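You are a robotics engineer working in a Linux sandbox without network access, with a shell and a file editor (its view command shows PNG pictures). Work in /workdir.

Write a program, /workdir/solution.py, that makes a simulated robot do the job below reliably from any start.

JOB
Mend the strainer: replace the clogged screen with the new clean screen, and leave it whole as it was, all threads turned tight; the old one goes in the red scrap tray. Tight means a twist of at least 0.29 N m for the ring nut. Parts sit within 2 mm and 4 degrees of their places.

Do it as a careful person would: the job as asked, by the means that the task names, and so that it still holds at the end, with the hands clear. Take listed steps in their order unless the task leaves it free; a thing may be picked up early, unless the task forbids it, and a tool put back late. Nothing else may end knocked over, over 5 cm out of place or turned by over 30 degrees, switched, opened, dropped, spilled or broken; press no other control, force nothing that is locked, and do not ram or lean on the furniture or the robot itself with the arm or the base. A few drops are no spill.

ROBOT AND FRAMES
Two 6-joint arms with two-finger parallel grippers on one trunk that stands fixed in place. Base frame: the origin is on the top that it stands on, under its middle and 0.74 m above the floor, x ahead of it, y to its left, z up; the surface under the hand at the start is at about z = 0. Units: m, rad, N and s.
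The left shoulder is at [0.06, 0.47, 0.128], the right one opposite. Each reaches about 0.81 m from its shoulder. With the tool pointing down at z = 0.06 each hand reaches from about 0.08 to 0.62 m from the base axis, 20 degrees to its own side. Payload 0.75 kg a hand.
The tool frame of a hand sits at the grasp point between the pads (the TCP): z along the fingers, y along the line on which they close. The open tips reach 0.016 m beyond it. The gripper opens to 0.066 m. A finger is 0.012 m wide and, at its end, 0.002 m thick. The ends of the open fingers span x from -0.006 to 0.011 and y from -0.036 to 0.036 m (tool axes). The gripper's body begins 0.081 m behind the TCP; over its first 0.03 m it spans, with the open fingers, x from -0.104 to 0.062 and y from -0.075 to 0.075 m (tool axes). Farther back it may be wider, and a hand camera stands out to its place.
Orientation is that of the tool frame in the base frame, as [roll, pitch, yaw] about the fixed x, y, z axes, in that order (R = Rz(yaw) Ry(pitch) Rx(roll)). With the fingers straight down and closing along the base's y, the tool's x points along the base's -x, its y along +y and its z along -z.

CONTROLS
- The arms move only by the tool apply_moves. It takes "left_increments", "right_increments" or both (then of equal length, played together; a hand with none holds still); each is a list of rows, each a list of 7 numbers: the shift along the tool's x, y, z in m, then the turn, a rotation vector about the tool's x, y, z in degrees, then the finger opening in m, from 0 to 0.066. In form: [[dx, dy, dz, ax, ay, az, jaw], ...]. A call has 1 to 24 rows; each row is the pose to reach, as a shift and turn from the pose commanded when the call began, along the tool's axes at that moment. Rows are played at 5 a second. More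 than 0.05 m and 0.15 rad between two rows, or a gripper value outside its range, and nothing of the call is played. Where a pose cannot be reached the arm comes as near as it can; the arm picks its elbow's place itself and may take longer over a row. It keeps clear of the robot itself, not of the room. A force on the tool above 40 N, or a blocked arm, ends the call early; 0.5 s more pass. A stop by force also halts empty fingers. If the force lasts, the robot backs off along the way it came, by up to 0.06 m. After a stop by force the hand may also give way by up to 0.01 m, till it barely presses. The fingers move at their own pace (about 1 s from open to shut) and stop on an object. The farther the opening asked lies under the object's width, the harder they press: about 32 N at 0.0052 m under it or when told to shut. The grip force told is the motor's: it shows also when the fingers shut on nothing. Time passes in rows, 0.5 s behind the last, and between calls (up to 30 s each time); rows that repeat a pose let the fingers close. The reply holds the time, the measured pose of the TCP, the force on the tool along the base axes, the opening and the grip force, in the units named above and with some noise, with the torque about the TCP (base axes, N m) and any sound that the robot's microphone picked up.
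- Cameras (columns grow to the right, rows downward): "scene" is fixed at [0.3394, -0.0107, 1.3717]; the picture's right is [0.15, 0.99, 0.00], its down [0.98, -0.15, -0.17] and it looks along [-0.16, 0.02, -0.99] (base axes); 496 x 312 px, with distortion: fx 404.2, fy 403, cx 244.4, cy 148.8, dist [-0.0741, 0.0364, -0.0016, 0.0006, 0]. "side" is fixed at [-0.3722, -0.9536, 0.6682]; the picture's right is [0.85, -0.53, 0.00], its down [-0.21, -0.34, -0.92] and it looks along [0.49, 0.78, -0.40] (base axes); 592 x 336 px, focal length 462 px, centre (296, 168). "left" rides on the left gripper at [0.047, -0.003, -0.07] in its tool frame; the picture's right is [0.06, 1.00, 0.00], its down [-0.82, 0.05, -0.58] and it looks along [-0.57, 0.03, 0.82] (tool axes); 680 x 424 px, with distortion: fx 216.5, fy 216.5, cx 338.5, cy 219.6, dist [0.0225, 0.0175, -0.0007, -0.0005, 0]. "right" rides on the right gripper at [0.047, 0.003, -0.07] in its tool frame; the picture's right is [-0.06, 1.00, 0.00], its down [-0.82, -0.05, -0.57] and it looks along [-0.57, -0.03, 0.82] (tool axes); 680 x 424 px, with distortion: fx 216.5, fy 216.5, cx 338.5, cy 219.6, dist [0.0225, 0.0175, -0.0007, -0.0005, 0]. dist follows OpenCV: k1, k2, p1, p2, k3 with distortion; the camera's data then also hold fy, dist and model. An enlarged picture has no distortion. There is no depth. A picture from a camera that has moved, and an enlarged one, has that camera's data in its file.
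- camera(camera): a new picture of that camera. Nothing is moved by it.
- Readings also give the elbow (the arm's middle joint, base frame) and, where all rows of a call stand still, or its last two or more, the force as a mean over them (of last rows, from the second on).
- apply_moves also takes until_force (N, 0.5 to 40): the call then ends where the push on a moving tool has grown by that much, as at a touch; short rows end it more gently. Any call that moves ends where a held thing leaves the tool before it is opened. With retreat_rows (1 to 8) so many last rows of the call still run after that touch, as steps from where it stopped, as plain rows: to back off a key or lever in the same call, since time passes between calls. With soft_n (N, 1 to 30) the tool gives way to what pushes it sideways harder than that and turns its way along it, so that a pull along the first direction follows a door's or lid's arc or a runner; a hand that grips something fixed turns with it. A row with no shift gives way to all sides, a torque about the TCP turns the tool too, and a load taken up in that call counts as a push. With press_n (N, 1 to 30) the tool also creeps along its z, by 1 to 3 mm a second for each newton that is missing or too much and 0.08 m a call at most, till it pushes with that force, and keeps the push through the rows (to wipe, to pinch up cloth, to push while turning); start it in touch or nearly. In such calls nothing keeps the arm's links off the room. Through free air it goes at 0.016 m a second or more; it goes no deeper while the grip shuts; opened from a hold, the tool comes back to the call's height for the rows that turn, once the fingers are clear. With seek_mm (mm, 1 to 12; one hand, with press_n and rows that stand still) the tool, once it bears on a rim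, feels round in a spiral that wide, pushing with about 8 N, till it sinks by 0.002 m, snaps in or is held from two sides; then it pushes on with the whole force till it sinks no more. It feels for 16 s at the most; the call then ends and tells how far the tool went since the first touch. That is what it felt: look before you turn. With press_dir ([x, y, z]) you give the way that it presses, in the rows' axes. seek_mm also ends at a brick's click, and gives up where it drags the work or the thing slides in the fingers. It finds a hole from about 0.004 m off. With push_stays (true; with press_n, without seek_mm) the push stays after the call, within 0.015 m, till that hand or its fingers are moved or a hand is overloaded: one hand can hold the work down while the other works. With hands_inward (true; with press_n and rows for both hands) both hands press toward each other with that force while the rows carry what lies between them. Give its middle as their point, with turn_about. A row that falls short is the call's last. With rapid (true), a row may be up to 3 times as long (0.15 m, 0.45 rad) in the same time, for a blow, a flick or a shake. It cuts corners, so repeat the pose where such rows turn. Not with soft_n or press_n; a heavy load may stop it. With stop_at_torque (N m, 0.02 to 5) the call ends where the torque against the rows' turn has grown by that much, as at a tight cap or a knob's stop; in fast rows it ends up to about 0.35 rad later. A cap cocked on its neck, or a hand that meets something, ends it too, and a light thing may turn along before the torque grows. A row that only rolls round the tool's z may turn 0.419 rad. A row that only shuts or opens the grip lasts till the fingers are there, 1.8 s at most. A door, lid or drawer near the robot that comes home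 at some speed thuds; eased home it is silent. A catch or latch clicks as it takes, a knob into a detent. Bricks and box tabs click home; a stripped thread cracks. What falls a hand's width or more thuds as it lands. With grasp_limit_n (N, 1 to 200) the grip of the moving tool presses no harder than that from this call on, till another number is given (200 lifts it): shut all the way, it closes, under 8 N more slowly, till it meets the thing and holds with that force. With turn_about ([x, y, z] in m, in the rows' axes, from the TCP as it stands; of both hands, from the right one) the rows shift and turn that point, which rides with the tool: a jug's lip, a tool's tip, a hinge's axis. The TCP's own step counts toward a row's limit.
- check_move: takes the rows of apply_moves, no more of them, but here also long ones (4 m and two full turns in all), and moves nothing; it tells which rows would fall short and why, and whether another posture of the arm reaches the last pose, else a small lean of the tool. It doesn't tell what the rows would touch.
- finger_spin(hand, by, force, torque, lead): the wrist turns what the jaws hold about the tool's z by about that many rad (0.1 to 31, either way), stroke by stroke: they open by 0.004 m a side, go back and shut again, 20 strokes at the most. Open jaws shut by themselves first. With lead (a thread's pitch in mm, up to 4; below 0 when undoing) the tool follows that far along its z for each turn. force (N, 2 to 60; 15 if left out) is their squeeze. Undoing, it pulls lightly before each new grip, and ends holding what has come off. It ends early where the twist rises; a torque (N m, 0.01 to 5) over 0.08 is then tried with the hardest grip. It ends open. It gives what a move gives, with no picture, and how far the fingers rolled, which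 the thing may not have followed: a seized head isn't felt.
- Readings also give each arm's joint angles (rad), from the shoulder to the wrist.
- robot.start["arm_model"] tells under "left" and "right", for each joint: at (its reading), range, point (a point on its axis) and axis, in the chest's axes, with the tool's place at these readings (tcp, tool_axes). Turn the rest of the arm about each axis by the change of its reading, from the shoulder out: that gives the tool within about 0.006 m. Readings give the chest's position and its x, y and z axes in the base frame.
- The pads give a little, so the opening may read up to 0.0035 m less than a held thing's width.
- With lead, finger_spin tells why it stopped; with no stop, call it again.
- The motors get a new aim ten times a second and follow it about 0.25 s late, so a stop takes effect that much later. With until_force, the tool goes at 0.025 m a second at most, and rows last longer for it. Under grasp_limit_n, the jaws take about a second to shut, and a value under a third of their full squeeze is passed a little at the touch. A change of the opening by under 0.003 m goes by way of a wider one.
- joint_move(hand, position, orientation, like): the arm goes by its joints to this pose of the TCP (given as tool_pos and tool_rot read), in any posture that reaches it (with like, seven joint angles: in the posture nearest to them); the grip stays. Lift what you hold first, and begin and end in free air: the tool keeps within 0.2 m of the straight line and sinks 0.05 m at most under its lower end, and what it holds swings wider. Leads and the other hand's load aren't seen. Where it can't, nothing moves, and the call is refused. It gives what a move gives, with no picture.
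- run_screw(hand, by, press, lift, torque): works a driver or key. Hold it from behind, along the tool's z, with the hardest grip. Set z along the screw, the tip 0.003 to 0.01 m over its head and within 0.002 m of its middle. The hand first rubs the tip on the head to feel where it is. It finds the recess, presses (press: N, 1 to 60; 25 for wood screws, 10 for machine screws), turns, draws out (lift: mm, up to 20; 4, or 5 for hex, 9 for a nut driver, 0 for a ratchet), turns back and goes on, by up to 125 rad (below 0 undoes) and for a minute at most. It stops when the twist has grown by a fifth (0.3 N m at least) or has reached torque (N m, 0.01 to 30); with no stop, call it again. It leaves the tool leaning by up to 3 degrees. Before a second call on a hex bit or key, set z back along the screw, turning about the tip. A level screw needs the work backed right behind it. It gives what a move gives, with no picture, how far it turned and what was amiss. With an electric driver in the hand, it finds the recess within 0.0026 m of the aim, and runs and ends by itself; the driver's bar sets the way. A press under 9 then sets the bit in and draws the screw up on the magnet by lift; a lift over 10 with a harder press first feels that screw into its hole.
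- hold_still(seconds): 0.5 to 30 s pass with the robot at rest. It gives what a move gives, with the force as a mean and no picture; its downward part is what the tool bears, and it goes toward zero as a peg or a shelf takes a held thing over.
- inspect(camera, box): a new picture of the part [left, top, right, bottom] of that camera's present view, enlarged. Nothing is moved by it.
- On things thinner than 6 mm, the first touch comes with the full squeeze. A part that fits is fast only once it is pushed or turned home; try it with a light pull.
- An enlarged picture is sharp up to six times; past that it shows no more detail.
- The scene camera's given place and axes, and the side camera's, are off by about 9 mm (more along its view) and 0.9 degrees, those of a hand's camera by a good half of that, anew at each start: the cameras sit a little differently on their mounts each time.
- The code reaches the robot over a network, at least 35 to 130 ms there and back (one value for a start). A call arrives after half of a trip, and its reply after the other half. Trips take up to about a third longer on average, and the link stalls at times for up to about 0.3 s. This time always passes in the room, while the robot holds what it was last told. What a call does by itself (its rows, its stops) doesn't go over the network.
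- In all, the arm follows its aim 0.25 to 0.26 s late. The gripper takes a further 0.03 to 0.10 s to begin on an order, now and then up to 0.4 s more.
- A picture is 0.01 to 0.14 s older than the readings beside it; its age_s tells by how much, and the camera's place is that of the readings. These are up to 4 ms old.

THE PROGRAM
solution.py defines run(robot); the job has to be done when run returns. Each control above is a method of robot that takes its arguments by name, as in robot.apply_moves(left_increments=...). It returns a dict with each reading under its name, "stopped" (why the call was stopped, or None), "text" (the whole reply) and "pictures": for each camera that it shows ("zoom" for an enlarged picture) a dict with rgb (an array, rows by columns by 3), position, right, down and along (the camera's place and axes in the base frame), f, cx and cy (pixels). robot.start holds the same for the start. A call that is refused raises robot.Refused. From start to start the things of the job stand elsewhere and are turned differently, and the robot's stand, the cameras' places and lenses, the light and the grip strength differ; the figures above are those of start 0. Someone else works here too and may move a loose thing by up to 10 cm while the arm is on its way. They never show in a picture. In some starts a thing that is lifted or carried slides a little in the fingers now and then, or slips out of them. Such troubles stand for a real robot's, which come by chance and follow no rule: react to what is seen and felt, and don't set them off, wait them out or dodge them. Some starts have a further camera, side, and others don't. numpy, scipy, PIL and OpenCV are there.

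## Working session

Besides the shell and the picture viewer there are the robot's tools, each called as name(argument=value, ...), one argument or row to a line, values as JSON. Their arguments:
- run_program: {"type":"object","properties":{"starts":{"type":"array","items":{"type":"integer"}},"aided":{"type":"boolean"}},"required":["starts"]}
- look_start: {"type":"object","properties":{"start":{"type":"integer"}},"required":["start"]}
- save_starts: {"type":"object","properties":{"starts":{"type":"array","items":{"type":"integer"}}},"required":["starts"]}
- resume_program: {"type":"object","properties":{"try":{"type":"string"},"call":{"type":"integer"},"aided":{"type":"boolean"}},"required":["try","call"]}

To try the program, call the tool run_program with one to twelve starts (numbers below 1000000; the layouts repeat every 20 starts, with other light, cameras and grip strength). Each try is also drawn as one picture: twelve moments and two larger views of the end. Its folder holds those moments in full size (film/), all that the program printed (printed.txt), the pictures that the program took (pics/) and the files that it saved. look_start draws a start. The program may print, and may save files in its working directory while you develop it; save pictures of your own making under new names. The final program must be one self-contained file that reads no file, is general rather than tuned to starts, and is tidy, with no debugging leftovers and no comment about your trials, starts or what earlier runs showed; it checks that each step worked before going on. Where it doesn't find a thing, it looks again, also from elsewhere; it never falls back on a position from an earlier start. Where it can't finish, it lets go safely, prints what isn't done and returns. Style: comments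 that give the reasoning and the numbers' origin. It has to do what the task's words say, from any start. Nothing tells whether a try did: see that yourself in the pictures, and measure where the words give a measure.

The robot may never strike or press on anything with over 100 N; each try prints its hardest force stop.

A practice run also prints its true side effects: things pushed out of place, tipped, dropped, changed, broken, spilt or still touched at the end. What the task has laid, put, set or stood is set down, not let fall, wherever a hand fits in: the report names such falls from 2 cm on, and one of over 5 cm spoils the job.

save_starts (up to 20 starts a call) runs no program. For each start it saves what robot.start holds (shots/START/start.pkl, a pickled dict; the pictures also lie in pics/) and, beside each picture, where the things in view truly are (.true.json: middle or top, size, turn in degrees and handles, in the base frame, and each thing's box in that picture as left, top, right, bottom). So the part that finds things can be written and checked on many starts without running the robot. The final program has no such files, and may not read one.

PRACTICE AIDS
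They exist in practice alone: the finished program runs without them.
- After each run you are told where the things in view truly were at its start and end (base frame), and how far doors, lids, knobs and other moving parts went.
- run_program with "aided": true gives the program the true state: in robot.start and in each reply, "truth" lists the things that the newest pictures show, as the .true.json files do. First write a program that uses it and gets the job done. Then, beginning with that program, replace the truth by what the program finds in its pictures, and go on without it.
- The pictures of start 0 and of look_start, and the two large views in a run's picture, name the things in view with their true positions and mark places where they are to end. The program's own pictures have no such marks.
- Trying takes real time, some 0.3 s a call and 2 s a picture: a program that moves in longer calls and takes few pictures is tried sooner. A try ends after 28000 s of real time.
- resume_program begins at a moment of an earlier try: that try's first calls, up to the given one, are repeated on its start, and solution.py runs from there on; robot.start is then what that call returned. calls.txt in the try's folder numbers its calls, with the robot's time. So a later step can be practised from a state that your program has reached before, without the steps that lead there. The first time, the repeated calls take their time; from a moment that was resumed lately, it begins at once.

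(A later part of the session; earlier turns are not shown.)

View /workdir/v/m.png

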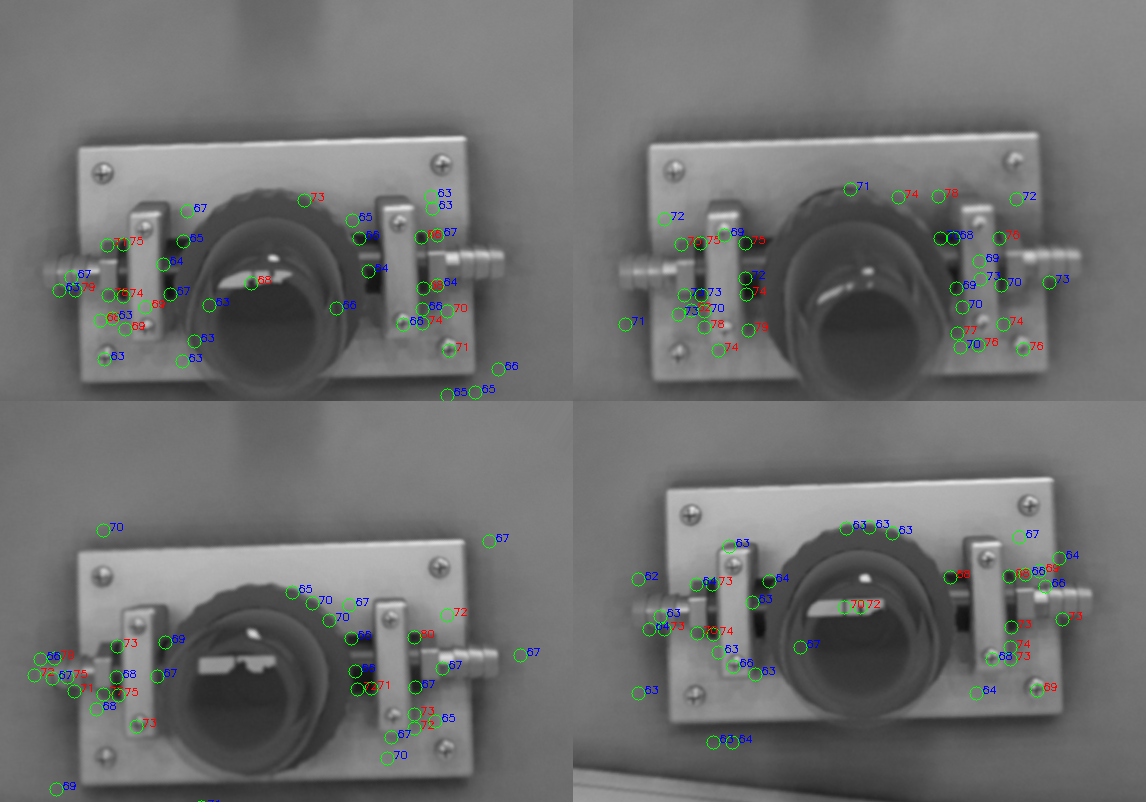

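```bash
cd /workdir && ls && wc -l src/*.py dev.py
```

```text
an2.pkl
an2.py
an3.py
an3_offs+base.pkl
an3_offs+flex.pkl
an3_offs.pkl
an4.pkl
an4.py
an5.py
an6.py
an7.py
an8.py
ba0.py
ba1.pkl
ba1.py
build.sh
dev.py
e1.py
e2.py
e3.py
e4.py
e5.py
e6.py
e7.py
e8.py
lib0.py
lm.py
lv.py
mont.py
pics
rf.py
runs
shots
sm.py
solution.py
src
start0
t1.py
t2.py
t3.py
t4.py
tab.py
v
vis0.py
  197 src/a_geometry.py
  160 src/b_a_plate.py
  191 src/b_b_parts.py
  253 src/c_arm.py
   70 src/c_room.py
  240 src/d_a_place.py
  186 src/d_b_carry.py
  276 src/d_c_job.py
   77 dev.py
 1650 total
```

```bash
cd /workdir && cat src/a_geometry.py src/b_a_plate.py
```

```text
from functools import cached_property
from itertools import product

import cv2
import numpy as np
from scipy import ndimage
from scipy.optimize import least_squares
from scipy.spatial.transform import Rotation

MM = 0.001
DEG = np.pi / 180
UP = np.array([0.0, 0.0, 1.0])
FINGERS_DOWN = np.diag([-1.0, 1.0, -1.0])


class Failed(Exception):
    """A step that could not be done; the text says what is missing."""


class Mishap(Failed):
    """A slip, a bump or a miss, after which the step is worth another go."""


# ---------------------------------------------------------------- geometry

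def rotation(vector):
    return cv2.Rodrigues(np.asarray(vector, float))[0]


def rotation_vector(matrix):
    return Rotation.from_matrix(matrix).as_rotvec()


def frame(position=(0, 0, 0), axes=np.eye(3)):
    """A pose as a 4 x 4 matrix."""
    pose = np.eye(4)
    pose[:3, :3], pose[:3, 3] = axes, position
    return pose


def inverse(pose):
    return frame(-pose[:3, :3].T @ pose[:3, 3], pose[:3, :3].T)


def apply(pose, points):
    return np.asarray(points, float) @ pose[:3, :3].T + pose[:3, 3]


def nudged(pose, change):
    """The pose shifted by change[:3] and turned about its own origin by change[3:], in outer axes."""
    return frame(pose[:3, 3] + change[:3], rotation(change[3:]) @ pose[:3, :3])


def difference(goal, pose):
    """The change that nudges pose into goal."""
    return np.r_[goal[:3, 3] - pose[:3, 3], rotation_vector(goal[:3, :3] @ pose[:3, :3].T)]


def raised(pose, height):
    return frame(pose[:3, 3] + height * UP, pose[:3, :3])


def at_height(pose, z):
    return raised(pose, z - pose[2, 3])


def downward(place, z, yaw, pitch=0.0):
    """A tool pose with the fingers down. The camera looks toward the heading yaw; pitch tips the fingers that way."""
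    return frame([place[0], place[1], z], rotation(yaw * UP) @ rotation([0, -pitch, 0]) @ FINGERS_DOWN)


def upright(place, z, yaw=0.0):
    return frame([place[0], place[1], z], rotation(yaw * UP))


def tipped(pose, angle):
    """The pose turned about its own y axis."""
    return pose @ frame(axes=rotation([0, angle, 0]))


def spun(pose, angle):
    """The pose turned on the spot about the vertical."""
    return nudged(pose, np.r_[0, 0, 0, angle * UP])


def lean(pose):
    """The angle between the pose's z axis and the vertical, whichever end is up."""
    return np.arccos(min(1.0, abs(pose[2, 2])))


def apart(pose, other):
    return norm(pose[:2, 3] - other[:2, 3])


def around(pose, half, heights):
    """The corners of a box about this pose."""
    return apply(pose, [[x, y, z] for x in (-half[0], half[0]) for y in (-half[1], half[1]) for z in heights])


def heading(angle):
    return np.array([np.cos(angle), np.sin(angle)])


def wrapped(angle):
    return (angle + np.pi) % (2 * np.pi) - np.pi


def norm(vectors):
    return np.linalg.norm(vectors, axis=-1)


class View:
    """A picture, its lens and the camera's pose (x right, y down, z along)."""

    def __init__(self, picture, pose=None, bench_colour=None, fingers=()):
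        self.picture, self.bench_colour = picture, bench_colour
        self.fingers = fingers              # outlines of what the hand's own fingers cover, in pixels
        self.rgb = np.ascontiguousarray(picture["rgb"])
        self.size = np.array(self.rgb.shape[1::-1])
        self.focal = np.array([picture["f"], picture.get("fy", picture["f"])])
        self.centre = np.array([picture["cx"], picture["cy"]])
        self.dist = np.array(picture.get("dist", np.zeros(5)), float)
        if pose is None:
            u, _, vt = np.linalg.svd(np.column_stack([picture[k] for k in ("right", "down", "along")]))
            pose = frame(picture["position"], u @ vt)
        self.pose = pose
        self.eye = pose[:3, 3]

    def posed(self, pose):
        return View(self.picture, pose, self.bench_colour, self.fingers)

    def depth(self, points):
        return (np.asarray(points, float) - self.eye) @ self.pose[:3, 2]

    def scale(self, pose):
        """The size of a pixel (m) at the distance of this pose."""
        return self.depth(pose[:3, 3]) / self.focal[0]

    def project(self, points):
        local = (np.asarray(points, float) - self.eye) @ self.pose[:3, :3]
        depth = np.maximum(local[..., 2], 1e-3)
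        x, y = local[..., 0] / depth, local[..., 1] / depth
        if self.dist.any():
            k1, k2, p1, p2, k3 = self.dist
            r2 = np.minimum(x * x + y * y, 4.0)     # the lens formula holds only inside the picture
            k = 1 + r2 * (k1 + r2 * (k2 + r2 * k3))
            x, y = (x * k + 2 * p1 * x * y + p2 * (r2 + 2 * x * x),
                    y * k + 2 * p2 * x * y + p1 * (r2 + 2 * y * y))
        return np.stack([x, y], -1) * self.focal + self.centre

    def on_level(self, pixels, z):
        """Where the rays through these pixels meet the height z."""
        flat = ((np.asarray(pixels, float) - self.centre) / self.focal).reshape(-1, 1, 2)
        flat = cv2.undistortPoints(flat, np.eye(3), self.dist).reshape(-1, 2)
        rays = np.c_[flat, np.ones(len(flat))] @ self.pose[:3, :3].T
        points = self.eye + rays * ((z - self.eye[2]) / np.minimum(rays[:, 2:], -1e-3))
        return points.reshape(np.shape(pixels)[:-1] + (3,))

    def shows(self, pixels, margin=3):
        return np.all((pixels > margin) & (pixels < self.size - 1 - margin), axis=-1)

    def hides(self, pixels, outlines):
        """Which pixels lie outside the picture, behind a finger or within one of these outlines."""
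        covered = [any(cv2.pointPolygonTest(outline, (float(x), float(y)), True) > -3
                       for outline in (*self.fingers, *outlines)) for x, y in pixels]
        return np.array(covered) | ~self.shows(pixels)

    @cached_property
    def tints(self):
        """Lightness, redness and blueness as logarithms, all zero for the bench: free of the colour cast."""
        logs = np.log(cv2.GaussianBlur(self.rgb / self.bench_colour, (0, 0), 1) + 0.05).astype(np.float32)
        return logs.mean(2), logs[..., 0] - logs[..., 1], logs[..., 2] - logs[..., 1]

    def grey(self):
        return cv2.cvtColor(self.rgb, cv2.COLOR_RGB2GRAY).astype(np.float32)

    def flattened(self, image, plane, half, step):
        """The image redrawn on a square grid in the plane's x (rows) and y (columns)."""
        ticks = np.arange(-round(half / step), round(half / step) + 1) * step
        x, y = np.meshgrid(ticks, ticks, indexing="ij")
        pixels = self.project(apply(plane, np.stack([x, y, 0 * x], -1))).astype(np.float32)
        return cv2.remap(image, pixels[..., 0], pixels[..., 1], cv2.INTER_CUBIC,
                         borderMode=cv2.BORDER_REPLICATE), ticks


def sample(image, pixels):
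    """The image's values between pixels; any shape of pixels, one or more channels."""
    flat = np.asarray(pixels, np.float32).reshape(-1, 2)
    padded = np.resize(flat, (-(-len(flat) // 256) * 256, 2)).reshape(-1, 256, 2)
    values = cv2.remap(image, padded, None, cv2.INTER_LINEAR, borderMode=cv2.BORDER_REPLICATE)
    return values.reshape((-1,) + image.shape[2:])[:len(flat)].reshape(np.shape(pixels)[:-1] + image.shape[2:])


def peak_shift(before, peak, after):
    """Where a parabola through three samples peaks, from the middle one."""
    return 0.5 * (before - after) / np.minimum(before - 2 * peak + after, -1e-9)


# ---------------------------------------------------------------- the strainer's plate

# The eight cross-head screws in the plate's frame (origin on the bench under the strainer's axis,
# y along the pipe): four in the corners, four on the pipe clamps. Triangulated from many views.
SCREWS = np.array([[sx * x, sy * y, z] for x, y, z in ((32, 60, 11.3), (16, 42, 34.5))
                   for sx in (-1, 1) for sy in (-1, 1)]) * MM


def high_pass(image, step):
    return image - cv2.GaussianBlur(image, (0, 0), 1.2 * MM / step)


def cross_scores(flat, step, angles, pixel):
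    """How much each spot of a flattened picture looks like a screw's recess (4.2 x 0.7 mm slots).

    The cameras blur by up to 1.5 pixels; pixel is the size of one there (m).
    """
    half, pad = int(2.8 * MM / step), 30
    fine = np.arange(-4 * half - 1.5, 4 * half + 2) * step / 4
    x, y = np.meshgrid(fine, fine, indexing="ij")
    flat, scores = high_pass(flat, step), []
    for angle, blur in product(angles, (0.25 * MM, max(0.4 * MM, 1.3 * pixel))):
        a, b = abs(x * np.cos(angle) + y * np.sin(angle)), abs(y * np.cos(angle) - x * np.sin(angle))
        slots = ((np.maximum(a, b) < 2.1 * MM) & (np.minimum(a, b) < 0.35 * MM)).astype(np.float32)
        slots = cv2.resize(slots, None, fx=0.25, fy=0.25, interpolation=cv2.INTER_AREA)
        template = -cv2.GaussianBlur(np.pad(slots, pad), (0, 0), blur / step)
        scores.append(cv2.matchTemplate(flat, high_pass(template, step)[pad:-pad, pad:-pad],
                                        cv2.TM_CCOEFF_NORMED))
    return np.pad(np.max(scores, axis=0), half)


def search_plate(view, place):
    """The plate's pose as this view has it, searched within 6 cm of place at any turn; or None."""
    step, plane = 0.35 * MM, frame([place[0], place[1], SCREWS[0, 2]])
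    flat, ticks = view.flattened(view.grey(), plane, 0.13, step)
    scores = cross_scores(flat, step, np.arange(0, 90, 15) * DEG, view.scale(plane))
    peaks = np.argwhere((scores == ndimage.maximum_filter(scores, 11)) & (scores > 0.5))
    peaks = peaks[np.argsort(-scores[tuple(peaks.T)])][:30]
    if len(peaks) < 5:
        return None
    seen = (ticks[peaks] + place[:2]) @ [1, 1j]
    # Any two crosses may be two of the corner screws: that fixes place, turn and scale. The clamps'
    # screws stand higher, so on the corner screws' level they show pushed away from the camera.
    model, eye = SCREWS[:, :2] @ [1, 1j], view.eye[:2] @ [1, 1j]
    push = (view.eye[2] - SCREWS[0, 2]) / (view.eye[2] - SCREWS[:, 2])
    a, b = np.nonzero(~np.eye(len(seen), dtype=bool))
    best = (0.0,)
    for i, j in ((0, 1), (0, 2), (0, 3), (1, 2)):
        turn = (seen[a] - seen[b]) / (model[i] - model[j])
        centre = seen[a] - turn * model[i]
        shown = eye + (centre[:, None] + turn[:, None] * model - eye) * push
        gaps = abs(shown[:, :, None] - seen)
        votes = np.maximum(0, 1 - (gaps.min(2) / (5 * MM)) ** 2).sum(1)
        votes[(abs(abs(turn) - 1) > 0.17) | (abs(centre - place[:2] @ [1, 1j]) > 0.06)] = 0
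        k = votes.argmax()
        if votes[k] > best[0]:
            best = (votes[k], gaps[k], centre[k], np.angle(turn[k]))
    if best[0] < 3.8:
        return None
    _, gaps, centre, yaw = best
    found = gaps.min(1) < 5 * MM
    pixels = view.project(apply(plane, np.c_[ticks[peaks[gaps.argmin(1)]], np.zeros(8)]))[found]
    guess = frame([centre.real, centre.imag, 0], rotation(yaw * UP))
    spread = np.r_[[0.02] * 3, [6 * DEG] * 3]
    fit = least_squares(lambda x: np.r_[(view.project(apply(nudged(guess, x), SCREWS[found])) - pixels).ravel(),
                                        x / spread], np.zeros(6), x_scale=spread, loss="soft_l1")
    plate, count = refine_plate(view, nudged(guess, fit.x), spread)
    return plate if count >= 5 else None


def refine_plate(view, plate, spread, reach=3 * MM):
    """The plate's pose refitted to the screws found within reach, and how many of them agree.

    spread is how far the given pose may be off (m and rad); it settles what few screws leave open.
    """
    step, grey, numbers, pixels = 0.15 * MM, view.grey(), [], []
    for number, screw in enumerate(SCREWS):
        plane = plate @ frame(screw)
        if not view.shows(view.project(plane[:3, 3]), 12):
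            continue
        flat, ticks = view.flattened(grey, plane, reach + 2.8 * MM, step)
        scores = cross_scores(flat, step, [0.0], view.scale(plane))
        i, j = np.unravel_index(scores.argmax(), scores.shape)
        if scores[i, j] > 0.57 and max(abs(ticks[[i, j]])) < reach - step:
            shift = peak_shift(*scores[i - 1:i + 2, j]), peak_shift(*scores[i, j - 1:j + 2])
            numbers.append(number)
            pixels.append(view.project(apply(plane, np.r_[ticks[[i, j]] + step * np.array(shift), 0])))
    numbers, pixels = np.array(numbers, int), np.array(pixels)
    while len(numbers) >= 2:
        def misses(x):
            return view.project(apply(nudged(plate, x), SCREWS[numbers])) - pixels
        fit = least_squares(lambda x: np.r_[misses(x).ravel() / 0.3, x / spread], np.zeros(6),
                            x_scale=spread, loss="soft_l1")
        miss = norm(misses(fit.x))
        if miss.max() < 1.2:
            return nudged(plate, fit.x), len(numbers)
        numbers, pixels = np.delete(numbers, miss.argmax()), np.delete(pixels, miss.argmax(), 0)
    return plate, 0


# ---------------------------------------------------------------- the fingers

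def finger_edges(width, count):
    """Points on the three straight edges that outline each fingertip for the hand's camera.

    In the tool's frame: the end, the far edge and the outer edge, fitted to pictures of the open
    fingers. The second result tells on which side of each edge the background lies.
    """
    edges = np.array([[[7.11, -0.10, 16.0], [0.11, -0.10, 16.09]],
                      [[-2.11, 0.10, 14.09], [-14.02, 3.46, -18.91]],
                      [[12.48, 10.96, -4.0], [9.00, 2.58, 14.0]]]) * MM + [0, width / 2, 0]
    edges = np.concatenate([edges * [1, -1, 1], edges])
    along = np.linspace(0, 1, count)[:, None]
    return edges[:, :1] * (1 - along) + edges[:, 1:] * along, np.repeat([1, -1], 3)


def finger_outlines(view, width):
    """What each finger covers in a picture posed in the tool's frame: the wedge between its edges."""
    wedge = np.array([[8.6, 0, 16], [-1.4, 0, 16], [-22, 5.5, -41], [17.7, 23.5, -31], [5, 60, -40]]) * MM
    return [cv2.convexHull(view.project((wedge + [0, width / 2, 0]) * [1, side, 1]).astype(np.float32))
            for side in (-1, 1)]


def fit_mount(view, width):
    """The camera's true pose in the tool's frame, from the dark fingers' outline; or None."""
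    def outline(pose, count):
        points, sides = finger_edges(width, count)
        pixels = view.posed(pose).project(points)
        run = pixels[:, -1] - pixels[:, 0]
        normals = run[:, ::-1] * [1, -1] * (sides / norm(run))[:, None]
        return points, pixels, normals[:, None]

    # The mount is off by up to 15 mm: try every shift for "brighter outside than inside".
    light = cv2.GaussianBlur(np.log(view.rgb.max(2).astype(np.float32) + 8), (0, 0), 2)
    points, _, normals = outline(view.pose, 6)
    ticks = np.arange(-20, 21) * MM
    shifts = np.stack(np.meshgrid(ticks, ticks, ticks[::2]), -1).reshape(-1, 3)
    pixels = view.project(points - shifts[:, None, None])
    contrast = sample(light, pixels + 5 * normals) - sample(light, pixels - 5 * normals)
    change = np.r_[shifts[np.clip(contrast, -0.4, 0.4).mean((1, 2)).argmax()], 0, 0, 0]

    grey, spread = view.grey(), np.r_[[10 * MM] * 3, [0.3 * DEG] * 3]
    for reach in (12, 4, 3):
        _, pixels, normals = outline(nudged(view.pose, change), 14)
        steps = np.arange(-reach, reach + 0.1, 0.25)
        slope = ndimage.gaussian_filter1d(sample(grey, pixels[:, :, None] + steps[:, None] * normals[:, None]),
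                                          4, order=1)
        seen = pixels + steps[slope.argmax(2)][..., None] * normals
        clear = (slope.max(2) > 0.4) & view.shows(seen)

        def misses(x):
            _, lines, across = outline(nudged(view.pose, x), 2)
            return ((seen - lines[:, :1]) * across).sum(2)[clear]
        change = least_squares(lambda x: np.r_[misses(x) / 0.5, x / spread], change, x_scale=spread,
                               loss="cauchy").x
    good = np.zeros_like(clear)
    good[clear] = abs(misses(change)) < 0.8
    return nudged(view.pose, change) if good.mean() > 0.7 and good.mean(1).min() > 0.25 else None
```

```bash
cd /workdir && cat src/b_b_parts.py
```

```text
# ---------------------------------------------------------------- the bench and the loose things

DIRECTIONS = heading(np.arange(48) * 7.5 * DEG)


def near_bench(view):
    """The pixels of the stretch of bench just in front of the robot, which is mostly bare."""
    x, y = np.meshgrid(np.arange(-0.1, 0.22, 0.005), np.arange(-0.33, 0.33, 0.005))
    pixels = view.project(np.stack([x, y, 0 * x], -1))
    return pixels[view.shows(pixels)].round().astype(int)


def bench_colour(view):
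    columns, rows = near_bench(view).T
    return np.median(view.rgb[rows, columns], axis=0) + 1.0


def bare_bench(view):
    """A mask of the bench: the smooth, colourless area that runs on from the robot's foot."""
    light, red, blue = view.tints
    slope = np.hypot(cv2.Sobel(light, -1, 1, 0), cv2.Sobel(light, -1, 0, 1)) / 8
    plain = (slope < 0.02) & (abs(red) < 0.08) & (abs(blue) < 0.1) & (light > -0.55) & (light < 0.4)
    count, labels = cv2.connectedComponents(cv2.erode(plain.astype(np.uint8), np.ones((3, 3))), connectivity=4)
    columns, rows = near_bench(view).T
    votes = np.bincount(labels[rows, columns], minlength=count)
    votes[0] = 0
    return (votes > max(100, 0.2 * votes.max()))[labels].astype(np.float32)


# How strongly each pixel has a thing's colour; 1 is about halfway from grey to the full colour.
def yellow(view):
    _, red, blue = view.tints
    return -blue / 0.55 * (abs(red) < 0.06 - 0.25 * blue)


def brown(view):
    light, red, blue = view.tints
    hue = (red > 0.1 * blue) & (red < 0.22 - 1.3 * blue)      # it mirrors some red in the tray
    return (red - blue) / 0.27 * (hue & (blue < -0.1) & (blue > -0.75) & (light < -0.05))


def royal_blue(view):
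    _, red, blue = view.tints
    return blue / 0.26 * (red < -0.3 * blue)


def scarlet(view):
    _, red, blue = view.tints
    return red / 0.6 * (blue > -0.4 * red)


def prism(radius, low, high, stretch=(0, 0)):
    """Points on the two rims of a cylinder; stretched, of a box with rounded corners."""
    ring = heading((np.arange(60) + 0.5) * 6 * DEG).T
    return np.vstack([np.c_[radius * ring + np.sign(ring) * stretch, np.full(60, z)] for z in (low, high)]) * MM


class Thing:
    """A loose thing, known by its colour and by the points that span its outline about its middle."""

    def __init__(self, name, colour, points, width=None, grip=0.0, core=None):
        self.name, self.colour, self.points = name, colour, points
        self.radius, self.half = norm(points[:, :2]).max(), points[:, 2].max()
        self.width = width          # what the jaws read on it
        self.grip = grip            # how far above the middle it is gripped
        self.core = core            # points that span a part of it which hides some of the outline
        self.top = self.half if core is None else core[:, 2].max()

    def rests(self, place, floor=0.0):
        """The ways it can rest at place, leaving aside its turn about the vertical."""
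        poses = [upright(place, floor + self.half)]
        if self.half > self.radius:
            poses += [tipped(upright(place, floor + self.radius), angle * DEG) for angle in (-90, 90)]
        return poses


# Sizes as measured on the parts. The clear bowl is hard to see, so it goes by the blue nut that
# hangs on its flange: the two are carried together as the cover, gripped 14 mm under the bowl's top.
CLEAN = Thing("clean screen", yellow, prism(16, -28, 28), width=31 * MM, grip=6 * MM)
CLOGGED = Thing("clogged screen", brown, prism(16, -28, 28), width=31 * MM, grip=6 * MM)
COVER = Thing("bowl with its nut", royal_blue, prism(29.4, -8, 9), width=43 * MM, grip=40 * MM,
              core=prism(23, 9, 54))
TRAY = Thing("scrap tray", scarlet, prism(7, -17.5, 17.5, stretch=(58, 48)))

# How far a pose may be off in a fit (m and rad): for a thing that rests somewhere on the bench, one
# that leans on something, one that was just seen, and one in the fingers (tool axes), where it can
# slide down and pivot about the closing axis.
RESTING = np.r_[0.05, 0.05, 2 * MM, 0.7 * DEG, 0.7 * DEG, 1.0]
LEANING = np.r_[0.05, 0.05, 0.02, 0.4, 0.4, 0.4]
STAYING = np.r_[8 * MM, 8 * MM, 2.5 * MM, 1 * DEG, 1 * DEG, 0.2]
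IN_HAND = np.r_[1.5 * MM, 1 * MM, 5 * MM, 1.5 * DEG, 10 * DEG, 1 * DEG]


def patches(view, thing, least, gap):
    """The outer points of each patch of the thing's colour, largest first; gap pixels are bridged."""
    mask = cv2.morphologyEx((thing.colour(view) > least).astype(np.uint8), cv2.MORPH_OPEN, np.ones((2, 2)))
    count, labels = cv2.connectedComponents(cv2.dilate(mask, np.ones((gap, gap))))
    labels *= mask
    areas = np.bincount(labels.ravel(), minlength=count)
    return [cv2.convexHull(np.argwhere(labels == k)[:, ::-1].astype(np.float32))[:, 0]
            for k in 1 + np.argsort(-areas[1:])[:20] if areas[k] >= 6]


def candidates(view, thing):
    """Places in a whole picture where the thing may be, best first.

    The leaflet shows the same parts in print, so a patch counts by how much bench lies around it.
    """
    bench, found = bare_bench(view), []
    for hull in patches(view, thing, 0.55, 5):
        middle, reach = cv2.minEnclosingCircle(hull)
        place = view.on_level(middle, 0.035)
        size = reach * view.scale(frame(place)) / np.hypot(thing.radius, thing.half)
        pixels = view.project(place * [1, 1, 0] + np.c_[DIRECTIONS.T, np.zeros(48)] * (thing.radius + 0.05))
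        share = (sample(bench, pixels) * view.shows(pixels)).mean()
        if 0.25 < size < 1.8 and share > 0.08 and norm(place[:2] - [0.15, 0]) < 0.55:
            found.append((share * min(size, 0.7), place[:2]))
    return [place for _, place in sorted(found, key=lambda entry: -entry[0])]


def silhouette(view, points):
    return cv2.convexHull(np.clip(view.project(points), -5000, 5000).astype(np.float32))


def fit_outline(view, hull, thing, pose, spread, pivot=None):
    """The pose at which the thing spans this convex outline, and how badly it does (0 to 1).

    The outline is compared by how far it extends in each of 48 directions, which needs no
    matching of points. Directions that end at a hidden point are left out. spread tells how far
    the pose may be off in the axes of pivot (m and rad), by default about the thing's own middle.
    """
    pivot = frame(pose[:3, 3]) if pivot is None else pivot
    local = inverse(pivot) @ pose

    def placed(x):
        return pivot @ frame(x[:3], rotation(x[3:])) @ local

    def misses(x):
        return ((view.project(apply(placed(x), thing.points)) @ DIRECTIONS).max(0) - seen)[usable] * scale / tolerance
    seen, scale = (hull @ DIRECTIONS).max(0) + 0.5, view.scale(pose)
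    fine, change = max(0.5 * MM, 0.025 * thing.radius, 1.2 * scale), np.zeros(6)
    for tolerance in (16 * fine, 4 * fine, fine):
        pixels = view.project(apply(placed(change), thing.points))
        cores = [] if thing.core is None else [silhouette(view, apply(placed(change), thing.core))]
        usable = ~view.hides(pixels[(pixels @ DIRECTIONS).argmax(0)], cores)
        # Neighbouring directions share their errors, so each counts half.
        change = least_squares(lambda x: np.r_[np.arctan(misses(x)) * tolerance / fine / 2, x / spread], change,
                               x_scale=spread, max_nfev=25).x
    if usable.sum() < 14 or abs(change / spread).max() > 6:
        return pose, 1.0
    return placed(change), np.minimum(misses(change) ** 2 / 4, 1).mean() + 0.01 * norm(change / spread)


def track(view, thing, pose, spread, reach, pivot=None):
    """The pose of a thing that is within reach (m) of the given one, or None if it does not show there."""
    scale = view.scale(pose)
    coloured = (thing.colour(view) > 1).astype(np.uint8)
    for finger in view.fingers:         # they mirror the colours of what they hold
        cv2.fillConvexPoly(coloured, finger.astype(np.int32), 0)
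    seen = pose
    for margin in (reach, 2.5 * MM):
        outline = silhouette(view, apply(seen, thing.points)).astype(np.int32)
        near = cv2.fillConvexPoly(np.zeros_like(coloured), outline, 1)
        cv2.polylines(near, [outline], True, 1, int(np.clip(2 * margin / scale, 1, 1000)))
        _, labels, stats, _ = cv2.connectedComponentsWithStats(coloured * near)
        areas = np.r_[0, stats[1:, cv2.CC_STAT_AREA]]
        if areas.max() * scale ** 2 < (8 * MM) ** 2:
            return None
        hull = cv2.convexHull(np.argwhere((areas > 0.04 * areas.max())[labels])[:, ::-1].astype(np.float32))[:, 0]
        seen, badness = fit_outline(view, hull, thing, pose, spread, pivot)
    return seen if badness < 0.5 else None


def recognise(view, thing, near, floor=0.0, leaning=False):
    """The pose of the thing if this picture shows it near that place, else None.

    It rests at the height floor, or with leaning lies at any slant about there.
    """
    fits, spread = [], LEANING if leaning else RESTING
    for hull in patches(view, thing, 1.0, 7)[:5]:
        middle, reach = cv2.minEnclosingCircle(hull)
        place = view.on_level(middle, floor + thing.half)
        if 0.6 < reach * view.scale(frame(place)) / thing.radius < 3.2 and norm(place[:2] - near) < 0.06:
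            poses = thing.rests(place, floor)[:2]
            if leaning:
                poses = [tipped(poses[0], angle * DEG) for angle in (0, -30, 30, -65, 65)]
            fits += [fit_outline(view, hull, thing, spun(pose, yaw * DEG), spread)
                     for pose in poses for yaw in ((0, 45, 90, 135) if lean(pose) or thing is TRAY else (0,))]
    return track(view, thing, min(fits, key=lambda fit: fit[1])[0], spread, 5 * MM) if fits else None
```

```bash
cd /workdir && cat src/c_arm.py src/c_room.py
```

```text
# ---------------------------------------------------------------- the arms

OPEN = 0.066
# Half the band within which friction holds each joint still while its command changes (rad),
# measured by stepping the command to and fro.
FRICTION_BAND = np.array([2.7, 18.0, 7.5, 2.0, 4.5, 3.5]) * 1e-3
# How far the joints' zeros (rad) and the arm's foot (m) are usually off their readings.
CALIBRATION_SPREAD = np.r_[np.array([0.7, 0.5, 0.6, 2.0, 2.0, 2.0]) * DEG, 7 * MM, 4 * MM, 4 * MM]


class Arm:
    """One arm, moved in true poses: readings are corrected by what its camera saw of the plate."""

    def __init__(self, robot, side):
        self.robot, self.side = robot, side
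        start = robot.start
        model = start["arm_model"][side]
        used = [i for i, axis in enumerate(model["axis"]) if any(axis)]
        chest = frame(start["chest position"], np.array(start["chest axes"]).T)
        self.axes = np.array(model["axis"])[used] @ chest[:3, :3].T
        self.axes /= norm(self.axes)[:, None]
        self.pivots = apply(chest, np.array(model["point"])[used])
        self.shoulder = self.pivots[1]
        self.zero = np.array(model["at"])[used]
        self.limits = np.array(model["range"])[used]
        u, _, vt = np.linalg.svd(np.array(model["tool_axes"]).T)
        self.home = chest @ frame(model["tcp"], u @ vt)
        self.hand_length = norm(self.home[:3, 3] - self.pivots[4])
        self.rest = downward([0.2, np.sign(self.shoulder[1]) * 0.3], 0.3, 0.0)
        self.used = used
        self.q = np.array(start[side + "_joint angles"])[used]
        self.calibration = np.zeros(9)      # joint zeros and the foot's shift
        self.sightings = []                 # joint readings with the tool's true pose at them
        self.touch_up = np.eye(4)           # what the last sighting added to the calibration
        self.jaw = OPEN
        self.read(start)
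        self.aim = self.q                   # the joint angles that the last move aimed at
        self.bench_colour = None
        self.load = None                    # the thing in the fingers
        self.gripped = self.held = None     # its pose in the tool's frame when taken, and when last seen
        self.lens = View(start["pictures"][side])
        self.told_mount = inverse(self.forward(self.q)[0]) @ self.lens.pose
        self.mount = self.told_mount

    # -- kinematics

    def forward(self, q):
        """The tool's pose at these joint angles, and its Jacobian."""
        pose, axes, pivots = np.eye(4), [], []
        for axis, pivot, angle in zip(self.axes, self.pivots, q - self.zero):
            axes.append(pose[:3, :3] @ axis)
            pivots.append(apply(pose, pivot))
            turn = rotation(axis * angle)
            pose = pose @ frame(pivot - turn @ pivot, turn)
        pose = pose @ self.home
        return pose, np.c_[np.cross(axes, pose[:3, 3] - np.array(pivots)), axes].T

    def solve(self, goal, q):
        """Joint angles near q for this pose, or None."""
        for _ in range(30):
            pose, jacobian = self.forward(q)
            miss = difference(goal, pose)
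            if abs(miss).max() < 1e-6:
                return q
            step = np.linalg.solve(jacobian.T @ jacobian + 1e-7 * np.eye(6), jacobian.T @ miss)
            q = q + step * min(1, 0.4 / abs(step).max())
        return None

    def modelled(self, q, calibration):
        return frame(calibration[6:]) @ self.forward(q + calibration[:6])[0]

    def pose_at(self, q):
        return self.touch_up @ self.modelled(q, self.calibration)

    @property
    def pose(self):
        return self.pose_at(self.q)

    def joints_for(self, goal, near):
        """The readings at which the tool truly is at goal, or None if it cannot be there."""
        offsets = self.calibration[:6]
        q = self.solve(frame(-self.calibration[6:]) @ inverse(self.touch_up) @ goal, near + offsets)
        if q is None:
            return None
        q = q - offsets
        return q if np.all((q > self.limits[:, 0] + 0.05) & (q < self.limits[:, 1] - 0.05)) else None

    def posture(self, goal):
        """Joint angles for goal with the elbow up and bent, as at the start; None if out of reach."""
        wrist = apply(goal, [0, 0, -self.hand_length]) - self.shoulder
        if norm(wrist) > 0.588 or norm(wrist[:2]) < 0.15:       # the stretched arm spans 0.606 m
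            return None
        q, ahead = self.zero.copy(), self.home[:3, 3] - self.shoulder
        q[0] += self.axes[0, 2] * wrapped(np.arctan2(wrist[1], wrist[0]) - np.arctan2(ahead[1], ahead[0]))
        turn = self.forward(q)[0][:3, :3].T @ goal[:3, :3]
        roll = np.sign(self.axes[5] @ self.home[:3, 2]) * np.arctan2(-turn[0, 1], turn[1, 1])
        q[5] = wrapped(q[5] + roll)
        q = self.joints_for(goal, q)
        return q if q is not None and q[4] > 0.25 and abs(q[5]) < 2.8 else None

    def lookout(self, place, z, yaw):
        """The pose over place, drawn toward the shoulder as far as the reach demands."""
        inward = (self.shoulder[:2] - place) / norm(self.shoulder[:2] - place)
        for back in np.arange(0, 0.4, 0.01):
            pose = downward(place + back * inward, z, yaw)
            if self.posture(pose) is not None:
                return pose
        raise Failed(f"the {self.side} arm cannot look at {place.round(3)}")

    def bearing(self, place):
        """The heading from the shoulder to place."""
        return np.arctan2(*(place[:2] - self.shoulder[:2])[::-1])

    # -- readings and pictures

    def read(self, reply):
        self.reply = reply
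        self.width = reply[self.side + "_gripper_width"]
        told = frame(reply[self.side + "_tool_pos"],
                     Rotation.from_euler("xyz", reply[self.side + "_tool_rot"]).as_matrix())
        self.q = np.array(reply[self.side + "_joint angles"])[self.used]
        self.refine_joints(told)

    def refine_joints(self, told):
        """The tool's pose is told more finely than the joint angles, which come in whole milliradians."""
        q = self.solve(told, self.q)
        if q is not None:
            self.q = q

    def picture(self, points=None):
        """A picture of the hand's camera at its true pose; enlarged on these points, if given."""
        if points is None:
            picture = self.robot.camera(camera=self.side)["pictures"][self.side]
        else:
            picture = enlarged(self.robot, self.side, self.lens.posed(self.pose @ self.mount), points)
        self.refine_joints(View(picture).pose @ inverse(self.told_mount))
        fingers = finger_outlines(View(picture, self.mount), self.width)
        return View(picture, self.pose @ self.mount, self.bench_colour, fingers)

    def calibrate_mount(self):
        corners = [[x, y, z] for x, z in ((0.022, 0.016), (-0.02, -0.015)) for y in (-0.056, 0.056)]
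        view = self.picture(apply(self.pose, corners))
        mount = fit_mount(view.posed(self.told_mount), self.jaw)
        if mount is not None:
            self.mount = mount
        return mount is not None

    def calibrate(self, plate, plate_is_known):
        """Fit the joints' zeros to the sightings; the plate's place and turn too, if still open."""
        def placed(x):
            return plate if plate_is_known else nudged(plate, np.r_[x[9:11], 0, 0, 0, x[11]])

        def misses(x):
            poses = [difference(placed(x) @ tool, self.modelled(q, x[:9])) for q, tool in self.sightings]
            return np.r_[(np.array(poses) / np.r_[[0.5 * MM] * 3, [0.15 * DEG] * 3]).ravel(), x / spread]
        spread = np.r_[CALIBRATION_SPREAD, 0.1, 0.1, 1.0]
        x = least_squares(misses, np.r_[self.calibration, 0, 0, 0], x_scale=spread).x
        self.calibration, self.touch_up = x[:9], np.eye(4)
        return placed(x)

    def sight(self, plate, points):
        """Correct the pose by a picture of the plate's screws, which also shows these points."""
        view = self.picture(np.vstack([around(plate, (0.04, 0.068), (0.01, 0.035)), points]))
        seen, count = refine_plate(view, plate, np.r_[[2 * MM] * 3, [0.4 * DEG] * 3], 5 * MM)
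        if count >= 3:
            self.touch_up = plate @ inverse(seen) @ self.touch_up
        return view.posed(self.pose @ self.mount)

    # -- motion

    def play(self, path, blind=False, band=FRICTION_BAND, **options):
        """Go through these joint angles. Gives why the robot stopped early, or None.

        Each joint's command leads by the friction band the way it turns, and ends in the band's
        middle, where the joint does not creep. Rows count from the last command, which no reading
        tells. In free air it is taken to lie at the joints, which corrects any sag. In touch that
        would add up to ever more force, so a blind move counts from where the last one aimed.
        """
        aim, lead = self.aim if blind else self.q, np.zeros(6)
        commands = [self.forward(aim)[0]]
        for q in path:
            turning = abs(q - aim) > 0.8e-3
            aim, lead = np.where(turning, q, aim), np.where(turning, np.sign(q - aim) * band, lead)
            last = commands[-1]
            step = difference(self.forward(aim + lead)[0], last)
            count = int(max(norm(step[:3]) / 0.045, norm(step[3:]) / 0.14)) + 1     # a row's limits
            commands += [nudged(last, step * (k + 1) / count) for k in range(count)]
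        commands += [commands[-1], self.forward(aim)[0]]
        for first in range(0, len(commands) - 1, 24):
            shifts = [inverse(commands[first]) @ pose for pose in commands[first + 1:first + 25]]
            rows = [[*shift[:3, 3].tolist(), *(rotation_vector(shift[:3, :3]) / DEG).tolist(), self.jaw]
                    for shift in shifts]
            self.read(self.robot.apply_moves(**{self.side + "_increments": rows}, **options))
            if self.reply["stopped"]:
                self.aim = self.q
                return self.reply["stopped"]
        self.aim = aim
        return None

    @property
    def aimed(self):
        return self.pose_at(self.aim)

    def line(self, q, goal, pace=0.025, turn_pace=0.125):
        """Joint angles from q straight to goal, by at most pace (m) and turn_pace (rad) a row."""
        start, path = self.pose_at(q), [q]
        change = difference(goal, start)
        count = int(max(norm(change[:3]) / pace, norm(change[3:]) / turn_pace)) + 1
        for k in range(1, count + 1):
            path.append(self.joints_for(nudged(start, change * k / count), path[-1]))
            if path[-1] is None:
                raise Mishap(f"the {self.side} arm cannot reach {goal[:3, 3].round(3)}")
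        return path[1:]

    def sweep(self, q, end):
        """Joint angles evenly from q to end: unlike a line, this never winds the wrist past its stop."""
        count = int(max(norm(self.pose_at(end)[:3, 3] - self.pose_at(q)[:3, 3]) / 0.025,
                        abs(end - q).max() / 0.11)) + 1
        return [q + (end - q) * (k + 1) / count for k in range(count)]

    def go(self, path, **options):
        stop = self.play(path, **options)
        if stop:
            raise Mishap(f"the {self.side} arm was stopped: {stop}")

    def move(self, goal, pace=0.025, blind=False):
        self.go(self.line(self.aim if blind else self.q, goal, pace), blind=blind)

    def settle(self, goal, within=0.7 * MM, lever=0.0, pace=0.012):
        """Go to goal and correct what friction leaves, judged at the point lever beyond the TCP."""
        for _ in range(4):
            miss = apply(goal, [0, 0, lever]) - apply(self.pose, [0, 0, lever])
            turn = norm(difference(goal, self.pose)[3:])
            if norm(miss[:2]) < within and abs(miss[2]) < 2 * within and turn < within / MM * 1.5 * DEG:
                return
            self.move(goal, pace)

    def relax(self):
        """Take back whatever the command lies beyond the thing that the hand touches."""
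        self.play([self.q], blind=True, band=0.0)

    def set_jaw(self, width, **options):
        self.jaw = float(width)
        self.play([self.aim] * 2, blind=True, **options)


def enlarged(robot, camera, view, points):
    """A new picture of the part of this camera's view that holds the points."""
    pixels = view.project(points)
    low = np.clip(pixels.min(0), 0, view.size - 30)
    high = np.clip(pixels.max(0), low + 30, view.size)
    return robot.inspect(camera=camera, box=[int(v) for v in (*low, *high)])["pictures"]["zoom"]


# ---------------------------------------------------------------- free space

# Points on the outside of the hand's body (tool frame), from the robot's description.
BODY = np.array([[x, side * y, z] for x, y in ((62, 30), (40, 75), (-40, 75), (-104, 30))
                 for side in (-1, 1) for z in (-81, -125)]) * MM


def finger_points(width):
    """Points on the outer faces of the two fingers, which flare toward the body."""
    return np.array([[3 * MM, side * (width / 2 + y * MM), z * MM]
                     for y, z in ((2, 14), (11, -5), (25, -35), (40, -60)) for side in (-1, 1)])


class Room:
    """What stands on the bench. All counts as solid until a camera has seen bare bench through it."""

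    STEP = 0.01
    CORNER = np.array([-0.2, -0.6, 0.0])

    def __init__(self):
        self.cells = self.CORNER + self.STEP * np.stack(np.mgrid[:90, :120, :32], -1)
        self.solid = self.cells[..., 2] < 0.275         # nothing on the bench is higher than the leaflet
        self.posts = {}                                 # known things, as posts: x, y, radius, height
        self.field = None

    def carve(self, view):
        pixels = view.project(self.cells)
        clear = view.shows(pixels) & (view.depth(self.cells) > 0.05) & (sample(bare_bench(view), pixels) > 0.9)
        self.solid &= ~np.logical_or.accumulate(clear, axis=2)
        self.field = None

    def note(self, name, pose, posts):
        """Replace what the cameras left standing there by the thing's known shape."""
        self.posts[name] = np.array([[*apply(pose, offset)[:2], radius, height] for offset, radius, height in posts])
        for x, y, radius, _ in self.posts[name]:
            self.solid[norm(self.cells[:, :, 0, :2] - [x, y]) < radius + 0.02] = False
        self.field = None

    def note_thing(self, thing, pose):
        if thing is TRAY:
            posts = [([x, y, 0], 0.04, 0.035) for x in (-0.035, 0.035) for y in (-0.025, 0.025)]
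        elif lean(pose) < 20 * DEG:
            posts = [([0, 0, 0], thing.radius, pose[2, 3] + thing.top)]
        else:
            posts = [([0, 0, z], thing.radius, apply(pose, [0, 0, z])[2] + thing.radius)
                     for z in np.linspace(-thing.half, thing.top, 3)]
        self.note(thing.name, pose, posts)

    def clearance(self, points, without=()):
        """How far the points are from the nearest obstacle; negative inside one."""
        if self.field is None:
            inside, outside = map(ndimage.distance_transform_edt, (self.solid, ~self.solid))
            self.field = self.STEP * np.where(self.solid, 0.5 - inside, outside - 0.5)
        index = np.moveaxis((points - self.CORNER) / self.STEP, -1, 0)
        gaps = ndimage.map_coordinates(self.field, index, order=1, mode="nearest")
        for x, y, radius, height in [post for name in self.posts if name not in without for post in self.posts[name]]:
            beside, above = norm(points[..., :2] - [x, y]) - radius, points[..., 2] - height
            gaps = np.minimum(gaps, np.where((beside > 0) & (above > 0), np.hypot(beside, above),
                                             np.maximum(beside, above)))
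        return gaps

    def crowding(self, poses, slim, without=(), floor=-1.0):
        """A cost for each tool pose: how far the body and the slim points (fingers, load) cut into their margins."""
        margins = np.r_[np.full(len(BODY), 0.03), np.full(len(slim), 0.018)]
        floors = np.r_[np.zeros(len(BODY)), np.full(len(slim), floor)]
        points = np.array([apply(pose, np.vstack([BODY, slim])) for pose in poses])
        gaps = np.minimum(self.clearance(points, without), points[..., 2] - floors)
        return (np.maximum(0, 1 - gaps / margins) ** 2).sum(1)
```

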